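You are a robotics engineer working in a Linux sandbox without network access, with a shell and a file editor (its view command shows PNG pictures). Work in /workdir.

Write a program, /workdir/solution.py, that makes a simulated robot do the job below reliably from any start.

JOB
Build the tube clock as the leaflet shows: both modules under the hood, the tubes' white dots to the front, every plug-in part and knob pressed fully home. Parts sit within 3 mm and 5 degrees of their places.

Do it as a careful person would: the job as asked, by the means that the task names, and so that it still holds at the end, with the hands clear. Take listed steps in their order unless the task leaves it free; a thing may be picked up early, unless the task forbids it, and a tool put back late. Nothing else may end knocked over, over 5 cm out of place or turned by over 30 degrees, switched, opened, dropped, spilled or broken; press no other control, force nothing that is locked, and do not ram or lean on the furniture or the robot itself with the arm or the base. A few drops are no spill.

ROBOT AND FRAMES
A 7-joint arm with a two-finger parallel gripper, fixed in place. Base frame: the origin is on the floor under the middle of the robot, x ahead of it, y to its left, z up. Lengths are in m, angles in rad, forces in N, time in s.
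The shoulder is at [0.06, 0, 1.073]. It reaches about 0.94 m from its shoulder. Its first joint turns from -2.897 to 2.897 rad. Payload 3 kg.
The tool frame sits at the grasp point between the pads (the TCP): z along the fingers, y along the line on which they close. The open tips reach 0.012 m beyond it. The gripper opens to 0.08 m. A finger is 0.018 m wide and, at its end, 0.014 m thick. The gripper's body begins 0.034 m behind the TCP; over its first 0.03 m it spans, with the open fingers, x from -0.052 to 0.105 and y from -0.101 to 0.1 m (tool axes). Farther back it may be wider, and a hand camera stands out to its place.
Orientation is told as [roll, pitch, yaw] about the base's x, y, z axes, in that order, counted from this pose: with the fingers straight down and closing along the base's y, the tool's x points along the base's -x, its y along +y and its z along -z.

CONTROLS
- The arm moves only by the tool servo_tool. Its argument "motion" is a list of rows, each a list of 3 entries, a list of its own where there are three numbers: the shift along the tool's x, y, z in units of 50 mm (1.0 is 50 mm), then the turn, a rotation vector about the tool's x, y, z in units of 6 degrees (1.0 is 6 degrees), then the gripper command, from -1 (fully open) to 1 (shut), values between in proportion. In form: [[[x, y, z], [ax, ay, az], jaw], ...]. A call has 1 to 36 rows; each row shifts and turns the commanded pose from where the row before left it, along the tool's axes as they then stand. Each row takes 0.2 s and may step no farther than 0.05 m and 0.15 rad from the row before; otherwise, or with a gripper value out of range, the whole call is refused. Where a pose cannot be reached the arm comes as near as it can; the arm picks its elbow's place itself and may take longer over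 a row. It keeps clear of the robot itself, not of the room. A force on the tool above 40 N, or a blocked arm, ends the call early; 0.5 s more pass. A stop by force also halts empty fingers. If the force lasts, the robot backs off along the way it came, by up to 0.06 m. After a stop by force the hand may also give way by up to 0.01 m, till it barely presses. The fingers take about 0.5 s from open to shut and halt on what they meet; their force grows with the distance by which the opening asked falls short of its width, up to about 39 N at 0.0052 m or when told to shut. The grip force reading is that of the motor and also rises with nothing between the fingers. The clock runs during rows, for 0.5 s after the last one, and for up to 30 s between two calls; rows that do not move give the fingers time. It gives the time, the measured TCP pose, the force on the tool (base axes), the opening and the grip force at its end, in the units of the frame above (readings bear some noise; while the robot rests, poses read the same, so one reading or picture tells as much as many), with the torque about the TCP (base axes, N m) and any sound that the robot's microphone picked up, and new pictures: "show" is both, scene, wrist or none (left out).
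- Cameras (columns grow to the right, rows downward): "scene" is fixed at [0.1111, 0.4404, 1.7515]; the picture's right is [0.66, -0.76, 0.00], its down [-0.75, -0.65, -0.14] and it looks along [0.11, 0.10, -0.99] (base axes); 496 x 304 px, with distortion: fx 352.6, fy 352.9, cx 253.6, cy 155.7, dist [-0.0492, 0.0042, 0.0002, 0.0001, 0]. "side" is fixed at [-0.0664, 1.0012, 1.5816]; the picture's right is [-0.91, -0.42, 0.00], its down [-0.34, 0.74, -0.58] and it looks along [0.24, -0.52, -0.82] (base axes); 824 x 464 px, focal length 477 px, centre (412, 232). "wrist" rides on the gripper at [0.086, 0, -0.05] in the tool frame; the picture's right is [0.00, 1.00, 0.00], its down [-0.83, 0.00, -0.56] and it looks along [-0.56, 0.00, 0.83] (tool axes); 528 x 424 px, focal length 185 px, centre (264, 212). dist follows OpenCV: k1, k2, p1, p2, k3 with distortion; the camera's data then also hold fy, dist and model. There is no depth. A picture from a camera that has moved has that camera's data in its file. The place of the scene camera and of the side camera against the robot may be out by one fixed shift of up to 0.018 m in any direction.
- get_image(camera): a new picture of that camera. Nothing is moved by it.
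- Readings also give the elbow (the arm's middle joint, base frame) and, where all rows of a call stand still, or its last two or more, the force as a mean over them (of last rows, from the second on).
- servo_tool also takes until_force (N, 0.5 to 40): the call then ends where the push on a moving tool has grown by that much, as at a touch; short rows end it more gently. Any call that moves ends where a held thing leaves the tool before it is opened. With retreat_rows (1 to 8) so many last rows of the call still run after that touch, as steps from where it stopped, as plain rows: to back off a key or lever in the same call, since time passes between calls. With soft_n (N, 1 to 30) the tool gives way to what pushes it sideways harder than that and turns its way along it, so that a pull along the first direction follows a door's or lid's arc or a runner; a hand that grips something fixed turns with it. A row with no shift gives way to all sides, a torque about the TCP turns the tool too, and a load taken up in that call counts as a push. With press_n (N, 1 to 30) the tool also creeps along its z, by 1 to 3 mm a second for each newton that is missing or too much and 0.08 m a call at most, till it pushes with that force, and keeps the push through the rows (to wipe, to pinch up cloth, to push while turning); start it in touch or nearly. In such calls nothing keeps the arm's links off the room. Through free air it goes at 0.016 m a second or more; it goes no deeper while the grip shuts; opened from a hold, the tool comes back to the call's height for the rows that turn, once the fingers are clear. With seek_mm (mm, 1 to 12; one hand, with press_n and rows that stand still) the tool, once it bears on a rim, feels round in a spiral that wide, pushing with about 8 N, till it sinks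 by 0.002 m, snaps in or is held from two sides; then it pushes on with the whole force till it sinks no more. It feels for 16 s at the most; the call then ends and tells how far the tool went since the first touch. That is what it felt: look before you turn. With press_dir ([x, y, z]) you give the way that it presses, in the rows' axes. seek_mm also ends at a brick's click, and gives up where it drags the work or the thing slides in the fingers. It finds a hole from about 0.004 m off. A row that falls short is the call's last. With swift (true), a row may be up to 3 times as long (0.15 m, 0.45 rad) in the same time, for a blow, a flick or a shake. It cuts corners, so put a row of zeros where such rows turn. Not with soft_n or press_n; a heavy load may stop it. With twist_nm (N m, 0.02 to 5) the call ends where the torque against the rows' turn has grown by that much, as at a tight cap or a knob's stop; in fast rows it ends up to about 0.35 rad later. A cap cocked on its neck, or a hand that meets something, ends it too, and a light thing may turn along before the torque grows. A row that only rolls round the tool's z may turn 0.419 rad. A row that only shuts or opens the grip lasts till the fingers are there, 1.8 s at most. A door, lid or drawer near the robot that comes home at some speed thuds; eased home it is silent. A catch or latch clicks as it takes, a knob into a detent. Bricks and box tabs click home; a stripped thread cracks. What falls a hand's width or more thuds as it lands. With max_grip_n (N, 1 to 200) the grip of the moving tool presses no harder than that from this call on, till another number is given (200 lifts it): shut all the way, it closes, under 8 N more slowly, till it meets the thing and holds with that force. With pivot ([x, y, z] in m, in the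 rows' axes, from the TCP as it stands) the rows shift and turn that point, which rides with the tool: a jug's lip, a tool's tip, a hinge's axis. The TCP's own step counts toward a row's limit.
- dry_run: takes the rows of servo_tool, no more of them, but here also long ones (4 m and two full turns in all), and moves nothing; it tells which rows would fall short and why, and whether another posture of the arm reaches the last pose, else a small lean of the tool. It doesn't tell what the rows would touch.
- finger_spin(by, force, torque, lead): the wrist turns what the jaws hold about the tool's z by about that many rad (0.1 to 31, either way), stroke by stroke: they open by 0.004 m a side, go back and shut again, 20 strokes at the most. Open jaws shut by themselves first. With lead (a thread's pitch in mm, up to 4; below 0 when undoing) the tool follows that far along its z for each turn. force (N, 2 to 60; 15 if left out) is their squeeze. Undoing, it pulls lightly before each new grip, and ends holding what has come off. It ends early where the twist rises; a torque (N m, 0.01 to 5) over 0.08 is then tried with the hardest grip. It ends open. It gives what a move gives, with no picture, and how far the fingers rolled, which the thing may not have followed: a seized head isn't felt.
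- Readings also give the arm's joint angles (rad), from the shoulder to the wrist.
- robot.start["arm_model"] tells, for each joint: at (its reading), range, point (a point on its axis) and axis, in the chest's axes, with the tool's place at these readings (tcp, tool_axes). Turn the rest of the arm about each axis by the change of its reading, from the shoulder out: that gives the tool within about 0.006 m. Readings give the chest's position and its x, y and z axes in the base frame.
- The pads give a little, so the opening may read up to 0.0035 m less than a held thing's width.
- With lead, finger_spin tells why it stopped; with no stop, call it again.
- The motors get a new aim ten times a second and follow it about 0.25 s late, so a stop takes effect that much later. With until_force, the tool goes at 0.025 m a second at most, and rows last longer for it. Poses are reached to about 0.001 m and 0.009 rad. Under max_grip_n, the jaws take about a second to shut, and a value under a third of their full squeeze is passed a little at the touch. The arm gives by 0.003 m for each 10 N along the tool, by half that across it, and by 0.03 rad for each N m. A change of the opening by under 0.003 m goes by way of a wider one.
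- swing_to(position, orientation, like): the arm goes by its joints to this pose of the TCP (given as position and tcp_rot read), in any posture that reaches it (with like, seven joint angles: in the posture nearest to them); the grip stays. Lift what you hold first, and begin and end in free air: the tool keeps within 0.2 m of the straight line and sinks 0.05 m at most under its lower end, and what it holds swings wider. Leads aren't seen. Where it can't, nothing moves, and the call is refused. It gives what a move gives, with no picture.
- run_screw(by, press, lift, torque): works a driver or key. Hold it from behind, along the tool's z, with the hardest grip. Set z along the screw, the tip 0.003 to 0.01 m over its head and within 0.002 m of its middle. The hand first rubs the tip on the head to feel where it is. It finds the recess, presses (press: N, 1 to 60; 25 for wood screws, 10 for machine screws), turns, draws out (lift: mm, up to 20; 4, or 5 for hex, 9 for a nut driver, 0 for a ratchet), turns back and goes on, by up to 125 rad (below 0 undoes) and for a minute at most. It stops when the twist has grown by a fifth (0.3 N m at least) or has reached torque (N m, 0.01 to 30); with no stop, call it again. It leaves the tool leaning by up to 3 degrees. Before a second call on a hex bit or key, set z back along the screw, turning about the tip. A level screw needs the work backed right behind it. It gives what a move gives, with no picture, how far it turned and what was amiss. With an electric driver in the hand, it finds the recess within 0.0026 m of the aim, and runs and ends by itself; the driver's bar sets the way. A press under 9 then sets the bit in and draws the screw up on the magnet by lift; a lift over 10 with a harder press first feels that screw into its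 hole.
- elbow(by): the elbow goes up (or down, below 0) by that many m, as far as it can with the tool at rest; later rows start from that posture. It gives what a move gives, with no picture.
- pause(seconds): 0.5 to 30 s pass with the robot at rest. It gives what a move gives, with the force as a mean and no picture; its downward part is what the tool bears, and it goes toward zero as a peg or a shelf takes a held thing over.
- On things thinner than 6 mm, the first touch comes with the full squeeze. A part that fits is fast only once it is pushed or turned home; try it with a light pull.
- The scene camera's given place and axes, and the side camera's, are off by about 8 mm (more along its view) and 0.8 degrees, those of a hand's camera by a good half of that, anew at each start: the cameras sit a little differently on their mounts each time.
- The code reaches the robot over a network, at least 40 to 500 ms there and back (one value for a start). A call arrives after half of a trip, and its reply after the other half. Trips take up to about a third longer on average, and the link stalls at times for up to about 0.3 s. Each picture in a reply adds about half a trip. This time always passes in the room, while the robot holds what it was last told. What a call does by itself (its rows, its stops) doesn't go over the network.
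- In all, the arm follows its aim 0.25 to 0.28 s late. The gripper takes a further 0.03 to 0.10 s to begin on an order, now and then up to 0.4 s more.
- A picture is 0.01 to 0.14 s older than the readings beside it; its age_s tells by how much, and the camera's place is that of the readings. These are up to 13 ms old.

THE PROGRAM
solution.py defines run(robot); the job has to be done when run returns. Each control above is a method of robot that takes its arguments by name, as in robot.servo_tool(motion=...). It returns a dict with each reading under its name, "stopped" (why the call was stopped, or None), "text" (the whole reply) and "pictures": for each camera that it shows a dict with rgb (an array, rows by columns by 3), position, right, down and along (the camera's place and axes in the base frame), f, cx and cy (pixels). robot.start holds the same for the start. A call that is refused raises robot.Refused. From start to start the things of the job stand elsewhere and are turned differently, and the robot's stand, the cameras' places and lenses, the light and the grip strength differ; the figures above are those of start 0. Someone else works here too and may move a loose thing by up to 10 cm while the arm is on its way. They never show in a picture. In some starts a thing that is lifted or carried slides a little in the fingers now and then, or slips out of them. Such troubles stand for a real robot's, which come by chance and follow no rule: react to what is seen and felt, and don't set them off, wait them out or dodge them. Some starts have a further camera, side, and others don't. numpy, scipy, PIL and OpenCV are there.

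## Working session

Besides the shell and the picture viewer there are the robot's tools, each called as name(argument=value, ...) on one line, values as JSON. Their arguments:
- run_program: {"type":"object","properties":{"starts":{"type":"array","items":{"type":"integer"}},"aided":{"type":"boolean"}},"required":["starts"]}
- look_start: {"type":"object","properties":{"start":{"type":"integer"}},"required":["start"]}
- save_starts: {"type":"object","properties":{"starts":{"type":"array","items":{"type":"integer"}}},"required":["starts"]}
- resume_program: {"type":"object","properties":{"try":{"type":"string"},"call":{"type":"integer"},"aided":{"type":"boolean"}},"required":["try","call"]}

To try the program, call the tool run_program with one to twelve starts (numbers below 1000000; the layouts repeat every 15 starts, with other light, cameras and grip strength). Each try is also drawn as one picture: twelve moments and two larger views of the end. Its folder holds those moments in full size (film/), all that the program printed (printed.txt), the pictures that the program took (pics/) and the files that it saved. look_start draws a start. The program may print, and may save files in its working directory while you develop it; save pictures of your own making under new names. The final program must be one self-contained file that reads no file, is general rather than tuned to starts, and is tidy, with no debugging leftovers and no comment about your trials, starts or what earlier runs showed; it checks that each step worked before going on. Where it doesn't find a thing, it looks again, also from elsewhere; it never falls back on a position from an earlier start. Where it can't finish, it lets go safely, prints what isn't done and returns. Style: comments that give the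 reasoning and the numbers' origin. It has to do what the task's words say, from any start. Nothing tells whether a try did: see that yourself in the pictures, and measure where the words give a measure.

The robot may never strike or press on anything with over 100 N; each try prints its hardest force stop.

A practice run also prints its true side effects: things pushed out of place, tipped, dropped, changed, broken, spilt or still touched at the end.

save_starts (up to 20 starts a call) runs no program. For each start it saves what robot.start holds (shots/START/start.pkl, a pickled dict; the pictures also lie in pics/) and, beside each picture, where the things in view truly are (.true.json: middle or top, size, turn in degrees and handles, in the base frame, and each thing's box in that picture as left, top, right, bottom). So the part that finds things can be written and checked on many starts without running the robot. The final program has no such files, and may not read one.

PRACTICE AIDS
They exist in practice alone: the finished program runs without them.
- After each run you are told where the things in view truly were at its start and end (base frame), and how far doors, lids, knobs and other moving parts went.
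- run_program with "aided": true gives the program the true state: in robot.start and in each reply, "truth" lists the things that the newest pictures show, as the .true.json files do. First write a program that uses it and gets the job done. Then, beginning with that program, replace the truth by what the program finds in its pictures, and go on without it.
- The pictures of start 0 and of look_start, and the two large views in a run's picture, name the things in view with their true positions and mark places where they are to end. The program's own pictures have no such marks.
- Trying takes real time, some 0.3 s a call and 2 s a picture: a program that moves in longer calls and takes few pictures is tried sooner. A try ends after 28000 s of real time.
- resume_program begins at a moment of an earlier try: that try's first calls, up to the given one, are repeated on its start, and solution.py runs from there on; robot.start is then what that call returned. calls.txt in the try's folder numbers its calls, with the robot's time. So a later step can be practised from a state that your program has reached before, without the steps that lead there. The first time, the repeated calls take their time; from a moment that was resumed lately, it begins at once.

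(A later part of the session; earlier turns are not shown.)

```bash
cd /workdir && cat src/40_arm.py src/50_bench.py
```

```text
# ---------------------------------------------------------------------------
# The arm
# ---------------------------------------------------------------------------

DOWN = pose(np.diag([-1.0, 1.0, -1.0]))  # the tool at orientation zero
STILL = [0.0, 0.0, 0.0]


def tool_pose(reply):
    rotation = Rotation.from_euler("xyz", reply["tcp_rot"]).as_matrix()
    return pose(rotation, np.array(reply["position"]) * 1000) @ DOWN


def tool_at(place, yaw, tilt=0):
    """A tool pose: the camera looks along the heading yaw, and a tilt above 0 raises it."""
    return shift(*place) @ turn("z", yaw) @ turn("y", tilt) @ DOWN


def raised(tool, height):
    return moved(tool, UP * height)


class Setback(Exception):
    """A step did not go as planned."""


class Slip(Setback):
    """A part has shifted in the fingers; all else is as it was."""


class Kinematics:
    """The arm's own model of its joints, to tell beforehand how it would follow a path."""

    def __init__(self, start):
        model = start["arm_model"]
        chest = pose(np.array(start["chest axes"]).T, np.array(start["chest position"]) * 1000)
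        # Joints stay 0.1 rad from their ends, and the elbow 0.3 rad from straight, which it is at 0.47.
        self.zero, self.limits = np.array(model["at"]), np.array(model["range"]) + [0.1, -0.1]
        self.limits[3, 0] = 0.77
        self.points = apply(chest, np.array(model["point"]) * 1000)
        self.axes = unit(np.array(model["axis"]) @ chest[:3, :3].T)
        self.tool = chest @ pose(np.array(model["tool_axes"]).T, np.array(model["tcp"]) * 1000)
        self.cross = np.cross(np.eye(3)[None], self.axes[:, None])

    def forward(self, joints):
        """The tool's pose, and a point on each joint's axis with that axis."""
        angle = (joints - self.zero)[:, None, None]
        links = np.tile(np.eye(4), (7, 1, 1))
        links[:, :3, :3] += np.sin(angle) * self.cross + (1 - np.cos(angle)) * self.cross @ self.cross
        links[:, :3, 3] = self.points - (links[:, :3, :3] @ self.points[..., None])[..., 0]
        for i in range(1, 7):
            links[i] = links[i - 1] @ links[i]
        points = (links[:, :3, :3] @ self.points[..., None])[..., 0] + links[:, :3, 3]
        return links[6] @ self.tool, points, (links[:, :3, :3] @ self.axes[..., None])[..., 0]

    def solve(self, joints, goal, steps=10):
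        """The joint angles at a pose, by the least motion from these; None if there are none near."""
        free = np.ones(7)
        for _ in range(steps):
            tool, points, axes = self.forward(joints)
            # Metres and radians are weighed against each other by a lever of 0.3 m.
            error = np.r_[(goal[:3, 3] - tool[:3, 3]) / 1000,
                          0.3 * cv2.Rodrigues(goal[:3, :3] @ tool[:3, :3].T)[0].ravel()]
            size = np.linalg.norm(error)
            if size < 0.0005:
                return joints
            jacobian = np.vstack([np.cross(axes, (tool[:3, 3] - points) / 1000).T, 0.3 * axes.T]) * free
            wish = joints + jacobian.T @ np.linalg.solve(jacobian @ jacobian.T + 3e-4 * np.eye(6),
                                                         error * min(1, 0.12 / size))
            joints = np.clip(wish, *self.limits.T)
            free *= joints == wish
        return None

    def wrist_turn(self, tool):
        """How far (degrees) the last joint is from the middle of its range with the hand at about this pose."""
        # With the hand down, that joint's angle is the arm's heading less the tool's yaw.
        angle = heading(tool[:3, 3] - self.points[0]) - (heading(tool[:3, 1]) - 90)
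        return (angle - np.degrees(self.limits[6].mean()) + 180) % 360 - 180

    def posture(self, goal):
        """Joint angles with the elbow up at which the tool has this pose, or None."""
        # The search begins facing the goal: shoulder a little forward, elbow bent, hand down.
        first, last = np.radians([heading(goal[:3, 3] - self.points[0]), self.wrist_turn(goal)])
        joints = self.solve(np.array([first, 0.3, 0, 1.9, 0, 1.0, self.limits[6].mean() + last]), goal, 20)
        # With another joint at its end the search rolls the elbow out sideways, where it comes near the table.
        return joints if joints is not None and abs(joints[2]) < 0.7 else None

    def follow(self, joints, path):
        """The joint angles at each pose of a path, or None if it takes a joint to its end."""
        found = []
        for goal in path:
            joints = self.solve(joints, goal)
            if joints is None or (joints[:, None] == self.limits).any():
                return None
            found.append(joints)
        return found


class Arm:
    """The robot's controls in mm and poses. Rows count from the commanded pose, kept here as aim."""

    def __init__(self, robot):
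        self.robot, self.kinematics = robot, Kinematics(robot.start)
        self.heard = ""
        self.read(robot.start)
        self.aim, self.jaw = self.pose, max(1 - self.gap / 40, -1)

    def read(self, reply):
        self.reply, self.pose = reply, tool_pose(reply)
        self.joints = np.array(reply["joint angles"])
        self.gap = reply["finger_gap"] * 1000
        self.force = np.array(reply.get("mean force", reply["contact_force"]))
        self.heard += f" {reply.get('heard') or ''}"

    def swing(self, goal, joints):
        """Go to a pose with all joints turning evenly. False if the robot finds no way and stays put."""
        orientation = Rotation.from_matrix((goal @ DOWN)[:3, :3]).as_euler("xyz")
        try:
            self.read(self.robot.swing_to(position=(goal[:3, 3] / 1000).tolist(),
                                          orientation=orientation.tolist(), like=joints.tolist()))
        except self.robot.Refused:
            note("  swing refused", goal[:3, 3], self.joints, joints)
            return False
        self.aim = goal
        if self.reply["stopped"] or apart(self.pose, goal)[0] > 5:
            self.aim = self.pose
            raise Setback(f"a swing fell short: {self.reply['stopped']}")
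        return True

    def move(self, path, step=15.0, spin=8.0, rest=0, **options):
        """Go through poses in rows of step mm and spin degrees at most, then stand for some rows. True if not stopped."""
        rows, last = [], self.aim
        for goal in path:
            distance, angle = apart(last, goal)
            count = max(1, int(np.ceil(max(distance / step, angle / spin) - 1e-6)))
            poses = [blend(last, goal, i / count) for i in range(count + 1)]
            for before, after in zip(poses, poses[1:]):
                six = untwist(inverse(before) @ after)
                rows.append((after, [(six[:3] / 50).tolist(), (six[3:] / 6).tolist(), self.jaw]))
            last = goal
        rows += [(last, [STILL, STILL, self.jaw])] * rest
        for first in range(0, len(rows), 36):
            poses, motion = zip(*rows[first:first + 36])
            self.read(self.robot.servo_tool(motion=list(motion), **options))
            if self.reply["stopped"] or "out of reach" in self.reply["text"]:
                self.aim = self.pose
                return False
            self.aim = poses[-1]
        return True

    def settle(self, goal, within=0.4):
        """Joint friction leaves the tool up to a mm off its aim: correct by the readings."""
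        for _ in range(3):
            distance, angle = apart(self.pose, goal)
            if distance < within and angle < 0.5:
                break
            self.aim = blend(self.aim, self.pose, 0.6)
            self.move([goal])

    def grip(self, gap):
        self.jaw = float(np.clip(1 - gap / 40, -1, 1))
        self.move([], rest=2)

    def press(self, force, path=(), rows=8, **options):
        """Push straight down with a force, through some poses and then for some rows."""
        self.move(path, spin=1.5, rest=rows, press_n=force, press_dir=(-self.aim[2, :3]).tolist(), **options)
        # The aim ends below the tool, by what the arm and its joints' friction give: 0.5 mm a newton.
        self.aim = raised(self.pose, -0.5 * max(self.force[2], 0))

    def unload(self):
        """Ease a push off, so that the tool does not lunge when it lets go."""
        if self.force[2] > 4:
            self.press(2, rows=9, soft_n=1)

# ---------------------------------------------------------------------------
# The bench: where everything is believed to be
# ---------------------------------------------------------------------------

# The mat with a border of table about it, as it shows from afar.
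MAT_ON_TABLE = Kind("mat on table", [box(720, 300, (-1, 0), "mat"), box(820, 400, (-2, -1), "table")])


class Blueness(Evidence):
    """Evidence for the mat while the light's colour is not known yet."""

    def favour(self, paint):
        blue = self.seen[..., 2] - self.seen[..., 1]
        # The mat's paint is about 15 % bluer than the greens and greys that fill most of a picture.
        like = np.exp(-((blue - np.percentile(blue, 35) - 0.15) / 0.07) ** 4)
        # The border has half the mat's area, so an even tint scores nothing.
        return like if paint == PAINT_NUMBER["mat"] else -2 * like


def find_mat(views, shoulder):
    """The mat's pose with its front towards the robot, and how well it fits."""
    evidences = [Blueness(view, []) for view in views]
    scorer, found = Scorer(MAT_ON_TABLE, evidences, 600), []
    for evidence in evidences * 2:
        # Guesses lie on the rays of mat-like pixels, at the heights of a work table.
        pixels = np.argwhere(evidence.favour(PAINT_NUMBER["mat"]) > 0.9)[:, ::-1]
        if len(pixels):
            count, eye = 1000, evidence.view.eye
            rays = evidence.view.rays(RANDOM.choice(pixels, count))
            places = eye + rays * ((RANDOM.uniform(600, 900, count) - eye[2]) / np.minimum(rays[:, 2], -0.1))[:, None]
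            places[:, :2] += RANDOM.normal(0, 100, (count, 2))
            guesses = poses_at(yaws(RANDOM.uniform(0, 360, count)), places=places)
            found.append(scorer.climb(guesses, [50, 50, 30, 0, 0, 10], keep=20, budget=160))
    if not found:
        return None, 0
    best = found[scorer.rate(np.array(found))[0].argmax()]
    if best[:3, 1] @ (best[:3, 3] - shoulder) < 0:
        best = best @ turn("z", 180)
    return best, scorer.quality(best)


class Bench:
    """All things with their poses. Those that are fitted to the base ride with it."""

    def __init__(self, mat):
        self.table, self.mat, self.holders, self.headroom = (Thing(kind, mat) for kind in (TABLE, MAT, HOLDERS, HEADROOM))
        # Until it is seen, the leaflet is taken to stand as near as it could: at the mat's back edge.
        self.leaflet, self.base = Thing(LEAFLET, mat @ shift(0, 245, -10)), Thing(BASE, mat)
        self.loose, self.fitted = [], {}

    @property
    def things(self):
        return [self.table, self.mat, self.holders, self.leaflet, self.base, *self.fitted, *self.loose]

    def without(self, *things):
        return [thing for thing in self.things if thing not in things]

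    def put_mat(self, place):
        self.table.pose = self.mat.pose = self.holders.pose = self.headroom.pose = place

    def put_base(self, place):
        self.base.pose = place
        for thing, seat in self.fitted.items():
            thing.pose = place @ seat

    def forget(self, thing):
        self.fitted.pop(thing, None)
        self.loose = [other for other in self.loose if other is not thing]

    def fit(self, thing, seat):
        self.forget(thing)
        self.fitted[thing], thing.pose = seat, self.base.pose @ seat

    def open_steps(self):
        """The leaflet's steps that are not done yet: a kind of part with its empty seats."""
        steps = [(kind, [seat for seat in seats if not any(seat is other for other in self.fitted.values())])
                 for kind, seats in STEPS]
        return [(kind, seats) for kind, seats in steps if seats]

    def add(self, thing):
        """Enter a part that has been found. One that is home counts as fitted: unsnapped, it would be 3 mm high."""
        self.forget(thing)
        self.loose.append(thing)
        for seat in dict(self.open_steps()).get(thing.kind, ()):
            off = inverse(self.base.pose @ seat) @ thing.pose
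            ends = apply(off, thing.kind.hull.points) - thing.kind.hull.points
            if np.linalg.norm(off[:2, 3]) < 2.5 and abs(off[2, 3]) < 1.5 and np.abs(ends[:, 2]).max() < 2.2:
                self.fit(thing, seat)

    def lift_out(self, kind, poses):
        """Raise poses that reach into the mat or the table."""
        corners = (inverse(self.mat.pose) @ poses)[:, :3] @ np.c_[kind.hull.points, np.ones(len(kind.hull.points))].T
        on_mat = (np.abs(corners[:, 0]) < 358) & (np.abs(corners[:, 1]) < 148)
        poses[:, 2, 3] += np.maximum((np.where(on_mat, -1, -11) - corners[:, 2]).max(axis=1), 0)
        return poses

    def lacking(self, kind):
        return KIT[kind] - sum(thing.kind is kind for thing in self.things)


class Obstacles:
    """Tells how near moving things come to some that stand still."""

    ROOMY = 20.0

    def __init__(self, things):
        self.broad = [thing for thing in things if thing.kind.broad]
        clouds = [apply(thing.pose, thing.kind.dots) for thing in things if thing.kind not in (TABLE, MAT, HEADROOM)]
        points = np.vstack(clouds + [np.zeros((1, 3))])
        self.points = points[np.argsort(points[:, 2])]

    def gap(self, movers):
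        """The least distance, up to ROOMY; below 0 where they overlap."""
        least = self.ROOMY
        for mover in movers:
            corners = apply(mover.pose, mover.kind.body.points)
            for thing in self.broad:
                least = min(least, thing.kind.body.distance(apply(inverse(thing.pose), corners)).min())
            for solid in mover.kind.body.solids:
                corners = apply(mover.pose, solid.points)
                low, high = corners.min(axis=0) - least, corners.max(axis=0) + least
                near = self.points[slice(*np.searchsorted(self.points[:, 2], [low[2], high[2]]))]
                near = near[(near[:, 0] > low[0]) & (near[:, 0] < high[0]) & (near[:, 1] > low[1]) & (near[:, 1] < high[1])]
                if len(near):
                    least = min(least, solid.distance(apply(inverse(mover.pose), near)).min())
                if least < 0:
                    return least
        return least

    def arm_gap(self, joint_points):
        """The same for the forearm, taken as balls of 105 mm radius from the elbow to the wrist."""
        centres = np.linspace(joint_points[3], joint_points[5], 4)
        near = self.points[np.searchsorted(self.points[:, 2], centres[:, 2].min() - 105 - self.ROOMY):]
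        gaps = [thing.kind.body.distance(apply(inverse(thing.pose), centres)).min() for thing in self.broad]
        gaps += [np.linalg.norm(near - centre, axis=1).min() for centre in centres if len(near)]
        return min([self.ROOMY] + [gap - 105 for gap in gaps])


class Pilot:
    """Takes the hand, and what it holds, across the bench without touching anything."""

    def __init__(self, arm, bench):
        self.arm, self.bench, self.kinematics = arm, bench, arm.kinematics
        self.held = self.grasp = None  # the part in the hand, and how it sits there
        self.tried = []  # the tool poses that the hand has been sent to since a part was last fitted

    def movers(self, tool):
        load = [Thing(self.held.kind, tool @ inverse(self.grasp.pose))] if self.held else []
        return hand(tool, self.arm.gap) + load

    def airspace(self):
        """What the hand keeps clear of on its way: all things, and wherever a part could be unseen."""
        return Obstacles(self.bench.without(self.held) + [self.bench.headroom])

    def gap_at(self, joints, obstacles):
        tool, points, _ = self.kinematics.forward(joints)
        return min(obstacles.gap(self.movers(tool)), obstacles.arm_gap(points))

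    def swing_is_free(self, first, last, obstacles):
        """Whether a swing keeps 15 mm off everything, or as far as its ends do."""
        # A step of 0.03 rad moves the hand by 25 mm at the most.
        count = int(np.abs(last - first).max() / 0.03) + 2
        needed = min(15, self.gap_at(first, obstacles) - 2, self.gap_at(last, obstacles) - 2)
        return all(self.gap_at(joints, obstacles) > needed for joints in np.linspace(first, last, count)[1:-1])

    def above(self, tool, joints, level):
        """The pose straight over this one, at a level over the mat or as near to it as the arm gets."""
        top = self.bench.mat.pose[2, 3] + level
        while tool[2, 3] < top - 10:
            higher = raised(tool, min(40, top - tool[2, 3]))
            found = self.kinematics.solve(joints, higher)
            if found is None:
                break
            tool, joints = higher, found
        return tool, joints

    def rise(self):
        """Go straight up out of the things."""
        arm, obstacles = self.arm, self.airspace()
        height = next((h for h in range(0, 200, 10) if obstacles.gap(self.movers(raised(arm.pose, h))) > 13), 200)
        if height:
            arm.move([raised(arm.aim, height)], step=8)

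    def swing(self, first, tool, last):
        """A swing that bows far from the straight line is refused, so a wide one goes in pieces."""
        pieces = int(np.abs(last - first)[:6].max() / 1.0) + 1
        stops = [(self.kinematics.forward(joints)[0], joints) for joints in np.linspace(first, last, pieces + 1)[1:-1]]
        return all(self.arm.swing(*stop) for stop in stops + [(tool, last)])

    def reach(self, goal, joints):
        """Swing to a pose, directly if the way is free, else by way of higher poses. False if there is no way."""
        arm, obstacles = self.arm, self.airspace()
        for level in (0, 150, 190, 240, 300, 370):
            route = [(arm.aim, arm.joints), self.above(arm.aim, arm.joints, level),
                     self.above(goal, joints, level), (goal, joints)]
            legs = [(first, *last) for (_, first), last in zip(route, route[1:]) if last[1] is not first]
            if (all(self.swing_is_free(first, last, obstacles) for first, _, last in legs)
                    and all(self.swing(*leg) for leg in legs)):
                return True
        return False

    def travel(self, visit):
        """Go to where a visit begins."""
        self.tried.append(visit.tool)
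        if not self.reach(visit.over, visit.joints):
            raise Setback("there is no free way for the hand")
```

```bash
cd /workdir && cat src/60_eyes.py
```

```text
# ---------------------------------------------------------------------------
# Looking
# ---------------------------------------------------------------------------

# Pictures that cover the bench twice: the point looked at (mat's frame), the heading (0 is towards
# the back) and the tool's tilt. The unlike headings and tilts also fix the camera's place on the hand.
SURVEY = [((0, -20), 0, -20), ((-260, 0), 0, 0), ((-270, 20), 110, -10), ((-40, 30), 90, 25),
          ((0, 50), 180, 0), ((260, 20), 130, 15), ((270, 0), -20, 0)]
FLAT = np.array([1, 1, 0, 0, 0, 1])  # the freedom of a thing that slides on the mat


class Eyes:
    """Takes pictures with the hand's camera and keeps the bench up to date by them."""

    def __init__(self, pilot, start):
        self.pilot, self.arm, self.bench = pilot, pilot.arm, pilot.bench
        self.mount = inverse(tool_pose(start)) @ camera_pose(start["pictures"]["wrist"])

    def snap(self):
        arm, pilot = self.arm, self.pilot
        arm.move([], rest=1, show="wrist")
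        if pilot.held:
            pilot.held.pose = arm.pose @ inverse(pilot.grasp.pose)
        view = View(arm.reply["pictures"]["wrist"], arm.pose, hand(arm.pose, arm.gap))
        view.pose = arm.pose @ self.mount
        view.balance(self.bench.things)
        return view

    def viewpoints(self, target, yaw, tilt, distance):
        """Free poses, with their joint angles, from which the camera faces a point; those most as asked first."""
        obstacles = self.pilot.airspace()
        choices = itertools.product(range(-160, 181, 20), (tilt, tilt - 15, tilt - 30, tilt + 15), (1, 1.15, 1.3, 1.6))
        for swerve, slant, stretch in sorted(choices, key=lambda c: abs(c[0]) + 1.5 * abs(c[1] - tilt) + 120 * c[2]):
            tool = tool_at((0, 0, 0), yaw + swerve, slant)
            tool = moved(tool, target - apply(tool @ self.mount, UP * distance * stretch))
            if obstacles.gap(self.pilot.movers(tool)) > 13:
                joints = self.pilot.kinematics.posture(tool)
                if joints is not None and self.pilot.gap_at(joints, obstacles) > 12:
                    yield tool, joints

    def look(self, target, yaw, tilt=0, distance=150):
        viewpoints = itertools.islice(self.viewpoints(target, yaw, tilt, distance), 0, 30, 5)
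        if not any(self.pilot.reach(*viewpoint) for viewpoint in viewpoints):
            raise Setback("there is no place to look from")
        return self.snap()

    def sweep(self, swerve=0):
        """The survey's pictures; a swerve takes them from other sides."""
        mat = self.bench.mat.pose
        return [self.look(apply(mat, (*point, 0)), heading(mat[:3, 1]) + yaw + swerve, tilt, 310)
                for point, yaw, tilt in SURVEY]

    def evidences(self, thing, views, reach=0, sort=Evidence):
        """What the pictures show about a thing's place, and so much farther, that the others do not explain."""
        others = self.bench.without(thing, *(self.bench.fitted if thing is self.bench.base else ()))
        return [sort(view.about(thing.middle, thing.kind.body.radius + reach), others) for view in views]

    def nudge(self, thing, views, spread, axes=np.eye(3), reaches=(3, 2, 2)):
        """Fit a thing's edges to the pictures by shifts and turns about its middle. Gives the share found."""
        start, frame = thing.pose, pose(axes, thing.middle)
        subjects = [thing] + (list(self.bench.fitted) if thing is self.bench.base else [])

        def place(numbers):
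            thing.pose = frame @ twist(numbers) @ inverse(frame) @ start
            if thing is self.bench.base:
                self.bench.put_base(thing.pose)

        numbers, share = adjust(views, subjects, self.bench.things, place, np.maximum(spread, 1e-3), reaches)
        place(numbers)
        return share

    def slide(self, kind, evidences, xs, ys, yaw, height=0):
        """The best pose for a large thing that lies flat, within bounds in the mat's frame, and its quality."""
        scorer, count = Scorer(kind, evidences, 400), 1500
        places = np.c_[RANDOM.uniform(*xs, count), RANDOM.uniform(*ys, count), np.full(count, height)]
        guesses = self.bench.mat.pose @ poses_at(yaws(RANDOM.uniform(-yaw, yaw, count)), places=places)
        best = scorer.climb(guesses, FLAT * [15, 15, 0, 0, 0, 6], rounds=10, keep=16, budget=128)
        return best, scorer.quality(best)

    def find_base(self, views):
        """Find the base anywhere near the mat's middle; a hood that is fitted counts as a piece of it."""
        bench = self.bench
        hoods = [thing for thing in bench.loose if thing.kind is HOOD]
        kind = COVERED if any(thing.kind is HOOD for thing in bench.fitted) else BASE
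        evidences = [Evidence(view, [bench.table, bench.mat, bench.holders, bench.leaflet, *hoods]) for view in views]
        place, quality = self.slide(kind, evidences, (-150, 150), (-100, 170), 40)
        stayed = Scorer(kind, evidences, 400).quality(bench.base.pose)
        note("base", quality, stayed, untwist(inverse(bench.base.pose) @ place))
        if quality < 0.1 and stayed < 0.1:
            raise Setback("the base is not in sight")
        # Colours place it to a few mm only, so the known place is kept if it does about as well.
        if stayed < quality - 0.05:
            bench.put_base(place)

    def find_hood(self, views):
        """Find the hood on the mat, on the base or, however it leans, on other things."""
        bench = self.bench
        evidences = [Evidence(view, bench.things) for view in views]
        scorer, lift_out = Scorer(HOOD, evidences, 400), functools.partial(bench.lift_out, HOOD)
        # Its ends look alike; a turn of under 90 degrees keeps the side in front that was there.
        flat = [self.slide(HOOD, evidences, (-330, 330), (-200, 200), 85, height)[0] for height in (0, 0, 35)]
        guesses = np.repeat(flat + [raised(bench.base.pose, 22)], 5, axis=0)
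        hood = Thing(HOOD, scorer.climb(guesses, [6, 6, 6, 8, 3, 2], keep=20, budget=200, mend=lift_out))
        note("hood", scorer.quality(hood.pose), hood)
        if scorer.quality(hood.pose) < 0.3:
            raise Setback("the hood is not in sight")
        bench.loose.append(hood)
        share = self.nudge(hood, views, [5, 5, 5, 10, 2, 2], reaches=(5, 5, 3, 2))
        note("hood", share, hood)
        return hood

    def find_large_things(self, views):
        """See afresh where the hood and the base are."""
        bench = self.bench
        # The hood comes first, as it may hide much of the base.
        hood = self.find_hood(views) if bench.lacking(HOOD) else None
        self.find_base(views)
        share = self.nudge(bench.base, views, FLAT * [5, 5, 0, 0, 0, 2], reaches=(5, 3, 2, 2))
        note("base", share, bench.base)
        if hood:
            bench.add(hood)

    def stand_up(self, thing, within):
        """A thing that seems to lean by only a little stands on its flat end. True if this one does."""
        upright = lean(thing.pose) < within
        if upright:
            thing.pose = poses_at(yaws([heading(thing.pose[:3, 0])]), thing.kind.body.middle, thing.middle)[0]
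        return upright

    def calibrate(self, views):
        """Find the mat, base and hood closely, and with them the camera's true place on the hand."""
        bench = self.bench
        mat, mount = bench.mat.pose, self.mount

        def place_mat(numbers):
            bench.put_mat(mat @ twist([*numbers[:3], 0, 0, numbers[3]]))

        place_mat(adjust(views, [bench.mat], [bench.table, bench.mat], place_mat, [40, 40, 30, 3], (28, 16, 8, 5))[0])
        for view in views:
            view.balance([bench.table, bench.mat])
        evidences = [Evidence(view, [bench.table, bench.mat, bench.holders]) for view in views]
        leaflet, quality = self.slide(LEAFLET, evidences, (-300, 300), (245, 450), 30, -10)
        if quality > 0.2:
            bench.leaflet.pose = leaflet
        self.find_base(views)
        hood, quality = self.slide(HOOD, evidences, (-150, 150), (-150, 120), 60)
        if quality < 0.2:
            raise Setback("the hood is not in sight")
        bench.loose = [Thing(HOOD, hood)]
        mat = bench.mat.pose
        base, hood = inverse(mat) @ bench.base.pose, inverse(mat) @ hood

        def place(numbers):
            place_mat(numbers)
            bench.put_base(bench.mat.pose @ base @ twist([*numbers[4:6], 0, 0, 0, numbers[6]]))
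            bench.loose[0].pose = bench.mat.pose @ hood @ twist([*numbers[7:9], 0, 0, 0, numbers[9]])
            self.mount = mount @ twist(numbers[10:])
            for view in views:
                view.pose = view.tool @ self.mount

        numbers, share = adjust(views, [bench.mat, bench.holders, bench.base, bench.loose[0]], bench.things, place,
                                [5, 5, 8, 1] + [5, 5, 2] * 2 + [5] * 3 + [1] * 3, (8, 5, 3, 2, 2))
        place(numbers)
        note("calibrated", share, untwist(inverse(mount) @ self.mount))
        if share < 0.5:
            raise Setback("the pictures do not agree")
        self.nudge(bench.leaflet, views, FLAT * [8, 8, 0, 0, 0, 3], reaches=(8, 5, 3))
        note("leaflet", bench.leaflet)

    def spot(self, views):
        """Find the parts that the bench lacks among what the pictures show and nothing known explains."""
        bench = self.bench
        evidences = [Evidence(view, bench.things) for view in views]
        # A grid over the table as far as a part could have been moved or have rolled.
        points = apply(bench.mat.pose, np.mgrid[-500:501:4, -240:290:4, -2:80:7].reshape(3, -1).T)
        points = points[LEAFLET.body.distance(apply(inverse(bench.leaflet.pose), points)) > 10]
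        located = [e.locate((e.projection @ np.c_[points, np.ones(len(points))].T).astype(np.float32)) for e in evidences]
        witnesses = sum(seen.astype(np.float32) for _, seen in located)
        for kind in KIT:
            tried, misses = np.zeros(len(points), bool), 0
            while bench.lacking(kind) and misses < 3 and kind is not HOOD:
                votes = sum(cv2.blur(evidence.favour(kind.mark), (3, 3)).ravel()[index] * seen
                            for evidence, (index, seen) in zip(evidences, located)) / (witnesses + 1)
                mark = points[np.where(tried, -1, votes).argmax()]
                tried |= np.linalg.norm(points - mark, axis=1) < 25
                note("seed", kind.name, apply(inverse(bench.mat.pose), mark), votes.max())
                # From afar the tubes and the lamp are the same dark colour.
                thing = self.inspect(mark, [kind] + [LAMP] * (kind is TUBE and bench.lacking(LAMP)))
                if thing:
                    for evidence in evidences:
                        evidence.explain(thing)
                else:
                    misses += 1

    def inspect(self, point, kinds):
        """Look closely at a point from three sides. A part of these kinds that is there joins the bench."""
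        bench = self.bench
        views = [self.look(point, heading(bench.mat.pose[:3, 1]) + side, -10) for side in (0, 100, -130)]
        evidences = [Evidence(view.about(point, 70), bench.things) for view in views]
        for kind in kinds:
            thing = self.recognise(kind, point, evidences)
            if thing:
                bench.loose.append(thing)
                share = self.nudge(thing, views, [2, 2, 2, 6, 6, 6])
                note("found", share, thing)
                if share > 0.45:
                    self.orient(thing, views)
                    bench.add(thing)
                    note("  fine", thing, thing.oriented)
                    return thing
                bench.forget(thing)
        return None

    def recognise(self, kind, point, evidences):
        """The part that best explains the pictures with any of its solids at a point, or None."""
        scorer, count = Scorer(kind, evidences), 6000
        anchors = RANDOM.choice([solid.middle for solid in kind.looks.solids], count)
        guesses = poses_at(resting(kind, count), anchors, point + RANDOM.normal(0, 6, (count, 3)))
        best = scorer.climb(guesses, [3, 3, 3, 14, 14, 20], rounds=18, mend=functools.partial(self.bench.lift_out, kind))
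        note("quality", scorer.quality(best))
        return Thing(kind, best) if scorer.quality(best) > 0.2 else None

    def orient(self, thing, views):
        """Settle what the outline leaves open: which end of a knob is up, and where a tube's dot is."""
        kind = thing.kind
        if kind is KNOB:
            self.find_detail(thing, BORE, np.array([np.eye(4), shift(0, 0, 16) @ turn("x", 180)]), views)
        upright = self.stand_up(thing, 8 if kind is KNOB else 4)
        if upright:
            self.nudge(thing, views, [2, 2, 2, 0, 0, 4])
        thing.oriented = kind is not TUBE
        if kind is TUBE:
            spins = poses_at(yaws(np.arange(0, 360, 2)))
            self.find_detail(thing, DOT, spins, views)
            # The dot's edges tell the turn to half a degree, but only when seen from straight ahead.
            for _ in range(3 * upright):
                facing = heading(thing.pose[:3, 1])
                views = views + [self.look(apply(thing.pose, (0, 0, 25)), facing, -20)]
                if self.find_detail(thing, DOT, spins, views) and (views[-1].eye - thing.middle) @ thing.pose[:3, 1] < -60:
                    thing.oriented = True
                    self.nudge(thing, views[-1:], [0.3, 0.3, 0.3, 0, 0, 4])
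                    break

    def find_detail(self, thing, detail, changes, views):
        """Of poses that look alike but for a small detail, take the best. True if the detail shows."""
        poses = thing.pose @ changes
        merit, sight = Scorer(detail, self.evidences(thing, views, sort=Likeness), 8000).rate(poses)
        note("  detail", merit.max(), merit.min(), sight[merit.argmax()])
        thing.pose = poses[merit.argmax()]
        return merit.max() > 0.5

    def missing(self, views):
        """The parts whose places the pictures show, and show to be empty."""
        gone = []
        for thing in self.bench.loose + list(self.bench.fitted):
            near = [view for view in views if view.contains(view.project(thing.middle), 10)
                    and np.linalg.norm(view.eye - thing.middle) < 420]
            if near and thing is not self.pilot.held:
                merit, sight = Scorer(thing.kind, self.evidences(thing, near)).rate(thing.pose[None])
                if merit[0] < 0: note("  watch", merit[0] / (sight[0] + 50), sight[0], thing)
                if merit[0] < -0.25 * (sight[0] + 50):
                    gone.append(thing)
        return gone

    def confirm(self, thing, view):
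        """Whether a picture shows a thing within 3 mm of its believed place, which it then corrects."""
        before = thing.pose
        share = self.nudge(thing, [view], FLAT * [2, 2, 0, 0, 0, 1])
        note("confirm", thing.kind.name, share, untwist(inverse(before) @ thing.pose))
        return share > 0.4 and apart(before, thing.pose)[0] < 3

    def check_grasp(self, view):
        """Correct the grasp by a picture of the part in the hand. Gives how far it has slid and swung, or None.

        One picture tells distance poorly, but the pads leave only two freedoms: to slide down
        between them and to swing about the line on which they close.
        """
        pilot, thing, expected = self.pilot, self.pilot.held, self.pilot.held.pose
        across = view.tool[:3, 1]
        ahead = unit(np.cross(across, -UP))
        frame = pose(np.c_[ahead, across, np.cross(ahead, across)], apply(expected, pilot.grasp.contact.mean(axis=0)))

        def slipped(numbers):
            return frame @ turn("y", numbers[4]) @ twist(numbers * (np.arange(6) != 4)) @ inverse(frame) @ expected

        def refined(start):
            def place(numbers):
                thing.pose = slipped(start + numbers)

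            spread = [0.5 if thing.kind is HOOD else 0.05, 0.2, 1.5, 0.3, 2, 0.3]
            numbers, share = adjust([view], [thing], self.bench.things, place, spread, (3, 2, 2))
            return share, start + numbers

        share, slip = refined(np.zeros(6))
        if share < 0.65:
            # Edges lead to the truth from 2 mm away; a wide swing is found by the colours first.
            slips = np.array([(0, 0, slide, 0, swing, 0) for slide in range(-2, 32) for swing in range(-120, 121, 4)])
            scorer = Scorer(thing.kind, self.evidences(thing, [view], 45))
            starts = [slips[scorer.rate(np.array([slipped(slip) for slip in slips]))[0].argmax()]]
            starts += [np.array([0, 0, slide, 0, 0, 0]) for slide in range(3, 22, 3)]
            share, slip = max([(share + 0.1, slip)] + [refined(start) for start in starts], key=lambda fit: fit[0])
        note("in hand", share, slip)
        if share < 0.42:
            return None
        # A slip of under 2 mm and 5 degrees is as likely the picture's error as real, so half of it is taken.
        thing.pose = slipped(slip / 2 if abs(slip[2]) < 2 and abs(slip[4]) < 5 else slip)
        pilot.grasp = Grasp(thing.kind, inverse(thing.pose) @ view.tool, pilot.grasp.width)
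        return abs(slip[2]), abs(slip[4])
```

```bash
cd /workdir && cat src/70_plans.py
```

```text
# ---------------------------------------------------------------------------
# Planning: how to hold a part so that it can be both picked up and put in its place
# ---------------------------------------------------------------------------

MARGIN = 1.5  # the least gap to things that the hand passes; their places are known to about 0.7 mm
SLACKS = (8, 4)  # how far each finger opens beyond the part: the more the better


class Grasp:
    """A way to hold a part. pose is the tool's in the part's frame; tilt counts from along its axis."""

    rough = False

    def __init__(self, kind, place, width, cost=0):
        self.kind, self.pose, self.width, self.tilt = kind, place, width, lean(place @ DOWN)
        self.cost = cost + self.tilt / 8

    def contact(self):
        """The part's points that the pads press on, or else the point between them."""
        x, y, z = apply(inverse(self.pose), self.kind.grain).T
        # The pads are 18 mm wide, about 24 mm long, and each gives by over 1.2 mm.
        pressed = (np.abs(x) < 9) & (np.abs(z) < 12) & (np.abs(y) > self.width / 2 - 1.2)
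        both = (y[pressed] > 0).any() and (y[pressed] < 0).any()
        return self.kind.grain[pressed] if both else self.pose[None, :3, 3]

    def depth(self):
        """How far the part would have to slide along the fingers to leave them."""
        return 12 - apply(inverse(self.pose), self.contact)[:, 2].min()

    def wobble(self):
        """How easily a push on its peg swings the part: that lever over the length that the pads hold."""
        length = np.linalg.norm(np.ptp(self.contact @ self.pose[:3, [0, 2]], axis=0))
        return max(self.contact[:, 2].mean(), 20) / max(length, 0.1)

    def is_sound(self):
        """Whether the pads have a hold, and nothing else of the shut hand would touch the part even 1 mm deeper."""
        shut = hand(self.pose @ shift(0, 0, 1), self.width + 1.5)
        return self.wobble < 4.5 and self.depth > 3.5 and alone(self.kind).gap(shut) > 0.4


class RoughGrasp(Grasp):
    """A pinch across corners. The part turns between the pads, so this only does to get it out of a tight spot."""

    rough, is_sound, wobble = True, True, 0


@functools.cache
def alone(kind):
    return Obstacles([Thing(kind, np.eye(4))])


@functools.cache
def grasps(kind):
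    """At each pinch: either way round, at any tilt, and with the pads drawn back by up to 14 mm."""
    found = []
    for (middle, closing, width, cost), side in itertools.product(kind.pinches, (1, -1)):
        y, z = side * np.array(closing), ALONG_X if closing[2] else -UP
        for tilt, back in itertools.product(range(-165, 181, 15), range(0, 15, 2)):
            place = pose(np.c_[np.cross(y, z), y, z], middle) @ turn("y", tilt) @ shift(0, 0, -back)
            found.append(Grasp(kind, place, width, cost + back / 4))
    return found


def rough_grasps(thing):
    """Pinches from above and from any side, with the fingertips 3 or 6 mm over what the part lies on."""
    points, found = apply(thing.pose, thing.kind.grain), []
    for yaw, tilt, height in itertools.product(range(0, 360, 15), (0, 15, 30), (3, 6)):
        tool = tool_at(thing.middle, yaw, tilt)
        tool = raised(tool, points[:, 2].min() + height - lowest(tool, 20))
        x, y, z = apply(inverse(tool), points).T
        between = y[(np.abs(x) < 9) & (np.abs(z) < 12)]
        if len(between):
            tool = tool @ shift(0, (between.min() + between.max()) / 2, 0)
            # The narrowest pinch is the one most square to the part.
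            found.append(RoughGrasp(thing.kind, inverse(thing.pose) @ tool, np.ptp(between), np.ptp(between)))
    return found


class Visit:
    """The hand's way down to a tool pose and up again: open on one way, with the part on the other."""

    def __init__(self, tool, opening, over, joints, movers, blockers, cost):
        self.tool, self.opening, self.over, self.joints = tool, opening, over, joints
        self.movers, self.blockers, self.cost = movers, blockers, cost


def short_of(tool):
    """Where the open hand begins its last, straight way along the fingers."""
    return tool @ shift(0, 0, -20)


def lowest(tools, gap):
    """The height of the hand's lowest corner, for one tool pose or many."""
    corners = np.vstack([apply(piece.pose, piece.kind.body.points) for piece in hand(np.eye(4), gap)])
    return (tools[..., 2, :3] @ corners.T).min(axis=-1) + tools[..., 2, 3]


class Plan:
    """A part's way: to a seat on the base, into a holder or onto the free mat."""

    def __init__(self, thing, grasp, fetch, goal, bring, cost):
        self.thing, self.grasp, self.fetch, self.goal, self.bring = thing, grasp, fetch, goal, bring
        visits = [visit for visit in (fetch, bring) if visit]
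        self.blockers = [(other, visit) for visit in visits for other in visit.blockers]
        self.cost = cost + grasp.cost + grasp.wobble + max(0, 8 - grasp.depth) + sum(visit.cost for visit in visits)


class Planner:
    """Plans for one part.

    Things that are named as movable may be in its way, at a cost. It is not put where it
    would be in the way of a visit that is waiting.
    """

    def __init__(self, pilot, thing, movable=(), waiting=None):
        self.pilot, self.bench, self.thing = pilot, pilot.bench, thing
        self.reserved = Obstacles(waiting.movers if waiting else [])
        others = self.bench.without(thing, *movable)
        self.obstacles, self.airspace = Obstacles(others), Obstacles(others + [self.bench.headroom])
        self.standing = Obstacles([other for other in self.bench.without(thing) if not other.kind.broad])
        self.loose = Obstacles([other for other in others if other in self.bench.loose])
        self.movable = {other: Obstacles([other]) for other in movable if other is not thing}
        self.floor = self.bench.mat.pose[2, 3]

    def visit(self, place, grasp, neighbours, load_margin):
        """The hand's way to the part at this pose, or None if it is blocked or out of reach."""
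        kind, tool = self.thing.kind, place @ grasp.pose
        for slack in SLACKS:
            opening = min(grasp.width + 2 * slack, 80)
            if self.obstacles.gap(hand(tool, opening)) > MARGIN:
                break
        else:
            return None
        load = [Thing(kind, raised(place, height)) for height in (4, 15, 30, 50)]
        if neighbours.gap(load) < load_margin:
            return None
        for height in range(50, 200, 15):
            over = raised(tool, height)
            if self.airspace.gap(hand(over, opening) + [Thing(kind, raised(place, height))]) > 18:
                break
        else:
            return None
        way = [blend(over, short_of(tool), share) for share in (0.4, 0.7, 1)] + [tool]
        passing_by = [piece for step in way for piece in hand(step, opening)]
        itself = [Thing(piece.kind, inverse(place) @ piece.pose) for piece in passing_by]
        # However a part has come to sit in the hand, the fingers can leave it.
        if self.obstacles.gap(passing_by) < MARGIN or (not self.pilot.held and alone(kind).gap(itself) < 0.4):
            return None
        kinematics = self.pilot.kinematics
        joints = kinematics.posture(over)
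        down = None if joints is None else kinematics.follow(joints, way)
        if down is None or self.obstacles.arm_gap(kinematics.forward(down[-1])[1]) < 5:
            return None
        blockers = [other for other, near in self.movable.items()
                    if near.gap(passing_by) < MARGIN or near.gap(load) < load_margin]
        failures = sum(np.all(np.less(apart(tool, other), (15, 20))) for other in self.pilot.tried)
        # Room about the fingers is worth a little, not to repeat what has failed more, and to leave
        # other parts alone most: above all the lamp, which topples easily, and the large hood.
        cost = (max(0, 8 - self.standing.gap(hand(tool, opening))) / 2 + 2 * failures
                + sum(30 if other.kind in (LAMP, HOOD) else 15 for other in blockers))
        return Visit(tool, opening, over, joints, passing_by + load, blockers, cost)

    def holds(self, choice, wanted):
        """The wanted grasps by which the part can be picked up, the best first, each with its visit."""
        if self.pilot.held:
            if wanted(self.pilot.grasp):
                yield self.pilot.grasp, None
            return
        place = self.thing.pose
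        tools = place @ np.array([grasp.pose for grasp in choice]).reshape(-1, 4, 4)
        slant = np.degrees(np.arccos(np.clip(-tools[:, 2, 2], -1, 1)))
        order = np.argsort([grasp.cost for grasp in choice] + slant / 20, kind="stable")
        # The table is 10 mm under the mat's top.
        for i in order[((slant < 80) & (lowest(tools, 20) > self.floor - 10))[order]]:
            visit = wanted(choice[i]) and choice[i].is_sound and self.visit(place, choice[i], self.loose, -MARGIN)
            if visit:
                yield choice[i], visit

    def best(self, choice, wanted, goals, neighbours, load_margin, tries):
        """The best of the first few plans; goals(grasp) gives poses for the part, each with a cost."""
        found, visits = [], {}
        for grasp, fetch in itertools.islice(self.holds(choice, wanted), tries):
            for goal, cost in goals(grasp):
                # A round part gives the same pose of the tool in many ways.
                key = (np.round((goal @ grasp.pose)[:3] * [20, 20, 20, 1]) + 0.0).tobytes(), grasp.width
                if key not in visits:
                    visits[key] = self.visit(goal, grasp, neighbours, load_margin)
                if visits[key]:
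                    found.append(Plan(self.thing, grasp, fetch, goal, visits[key], cost))
                    break
            if len(found) >= (60 if self.movable else 20):
                break
        return min(found, key=lambda plan: plan.cost, default=None)

    def plug_into(self, places):
        """A plan to one of these places."""
        kind = self.thing.kind
        turns = range(0, 360, kind.fold or 15)

        def firm(grasp):
            """The arm presses well only within about 30 degrees of the fingers' line."""
            return grasp.tilt < 33 and grasp.wobble < 2.6

        def goals(grasp):
            options = [(place @ turn("z", angle), rank) for rank, place in enumerate(places) for angle in turns]
            # A lamp's peg is all but hidden, so the wrist must be free to feel for its turn at the socket.
            weight = 10 if kind is LAMP else 1
            return sorted(((goal, 3 * rank + weight * self.wrist_strain(goal @ grasp.pose)) for goal, rank in options),
                          key=lambda option: option[1])

        return self.best(grasps(kind), firm, goals, self.loose, 3, 400) if self.thing.oriented else None

    def wrist_strain(self, tool):
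        """0 with the last joint in the middle of its range, 2 near its ends."""
        return abs(self.pilot.kinematics.wrist_turn(tool)) / 90

    def spots(self):
        """Free places in the mat's frame, the best first: far from other things and within easy reach."""
        grid = np.mgrid[-320:321:40, -110:111:37, 8:9].reshape(3, -1).T
        points = apply(self.bench.mat.pose, grid)
        tall = self.standing.points[self.standing.points[:, 2] > self.floor + 35]
        room, headroom = (KDTree(cloud[:, :2]).query(points[:, :2])[0] for cloud in (self.standing.points, tall))
        reach = np.linalg.norm((points - self.pilot.kinematics.points[0])[:, :2], axis=1)
        # The fingers want 60 mm about them, the palm and the camera 115 mm; the arm is at ease at 470 to 650 mm.
        cost = (np.maximum(60 - room, 0) / 5 + np.maximum(115 - headroom, 0) / 8
                + np.maximum(np.abs(reach - 560) - 90, 0) / 15)
        cost += 5 * (np.linalg.norm((points - self.thing.middle)[:, :2], axis=1) < 50)  # its present place was no good
        return [(grid[i], cost[i]) for i in np.argsort(cost) if room[i] > 35]

    def set_down(self, choice, least, most):
        """A plan to put the part on the free mat, so that it leans by an angle within these bounds."""
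        kind, mat = self.thing.kind, self.bench.mat.pose
        tilted = np.array([tool_at((0, 0, 0), 0, tilt) for tilt in range(-30, 76, 5)])

        @functools.cache
        def stances(grasp):
            """Poses over the origin, each with a cost, at which the part touches the mat and the hand does not."""
            places = np.concatenate([[np.eye(4)], tilted @ inverse(grasp.pose)])
            leans = np.degrees(np.arccos(np.clip(places[:, 2, 2], -1, 1)))
            found = []
            for place in places[(leans >= least) & (leans <= most) & ((places @ grasp.pose)[:, 2, 2] < -0.1)]:
                place = moved(place, -apply(place, kind.body.middle))
                place = raised(place, -apply(place, kind.hull.points)[:, 2].min())
                # A squat part that is to tip over anyway may be let go a few mm over the mat.
                hover = max(MARGIN + 0.5 - lowest(place @ grasp.pose, grasp.width + 2 * SLACKS[0]), 0)
                if hover <= (6 if kind.tips and most > 1 else 0):
                    found.append((raised(place, hover), lean(place) / 5 + hover))
            return sorted(found, key=lambda stance: stance[1])[:2]

        def goals(grasp):
            for (place, awkward), (point, cost) in itertools.product(stances(grasp), self.spots):
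                options = [shift(*point[:2], 0) @ turn("z", yaw) @ place for yaw in range(0, 360, 30)]
                # All of it comes to rest on the mat, and the hood keeps its front to the front.
                options = [mat @ option for option in options if (kind is not HOOD or option[0, 0] > 0.8)
                           and (np.abs(apply(option, kind.hull.points)[:, :2]) < (350, 145)).all()]
                # With the wrist a quarter turn from its middle, a lying part can next be taken either way round.
                strain = int(lean(place) > 80)
                for goal in sorted(options, key=lambda option: abs(self.wrist_strain(option @ grasp.pose) - strain)):
                    if self.reserved.gap([Thing(kind, goal)]) > 4:
                        yield goal, cost + awkward

        return self.best(choice, stances, goals, self.standing, 8, 60)

    def put_right(self):
        """A plan that leaves the part easier to take, or at least elsewhere."""
        thing, kind = self.thing, self.thing.kind
        # A module tips over on its peg; its holder keeps it upright.
        holder = self.bench.mat.pose @ HOLDER_OF[kind] if kind in HOLDER_OF else None
        plan = self.plug_into([holder]) if holder is not None and apart(holder, thing.pose)[0] > 3 else None
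        if plan:
            return plan, True
        # A squat part is turned upright by stages; a slender one may only stand or lie.
        stages = [(0, tip) for tip in sorted(kind.tips) if tip < lean(thing.pose)]
        for leans in [(0, 0.1), *stages, (85, 100) if kind in (TUBE, LAMP) else (0, 180)]:
            plan = self.set_down(grasps(kind), *leans)
            if plan:
                return plan, False
        return self.set_down(rough_grasps(thing), lean(thing.pose) - 5, lean(thing.pose) + 5), False
```

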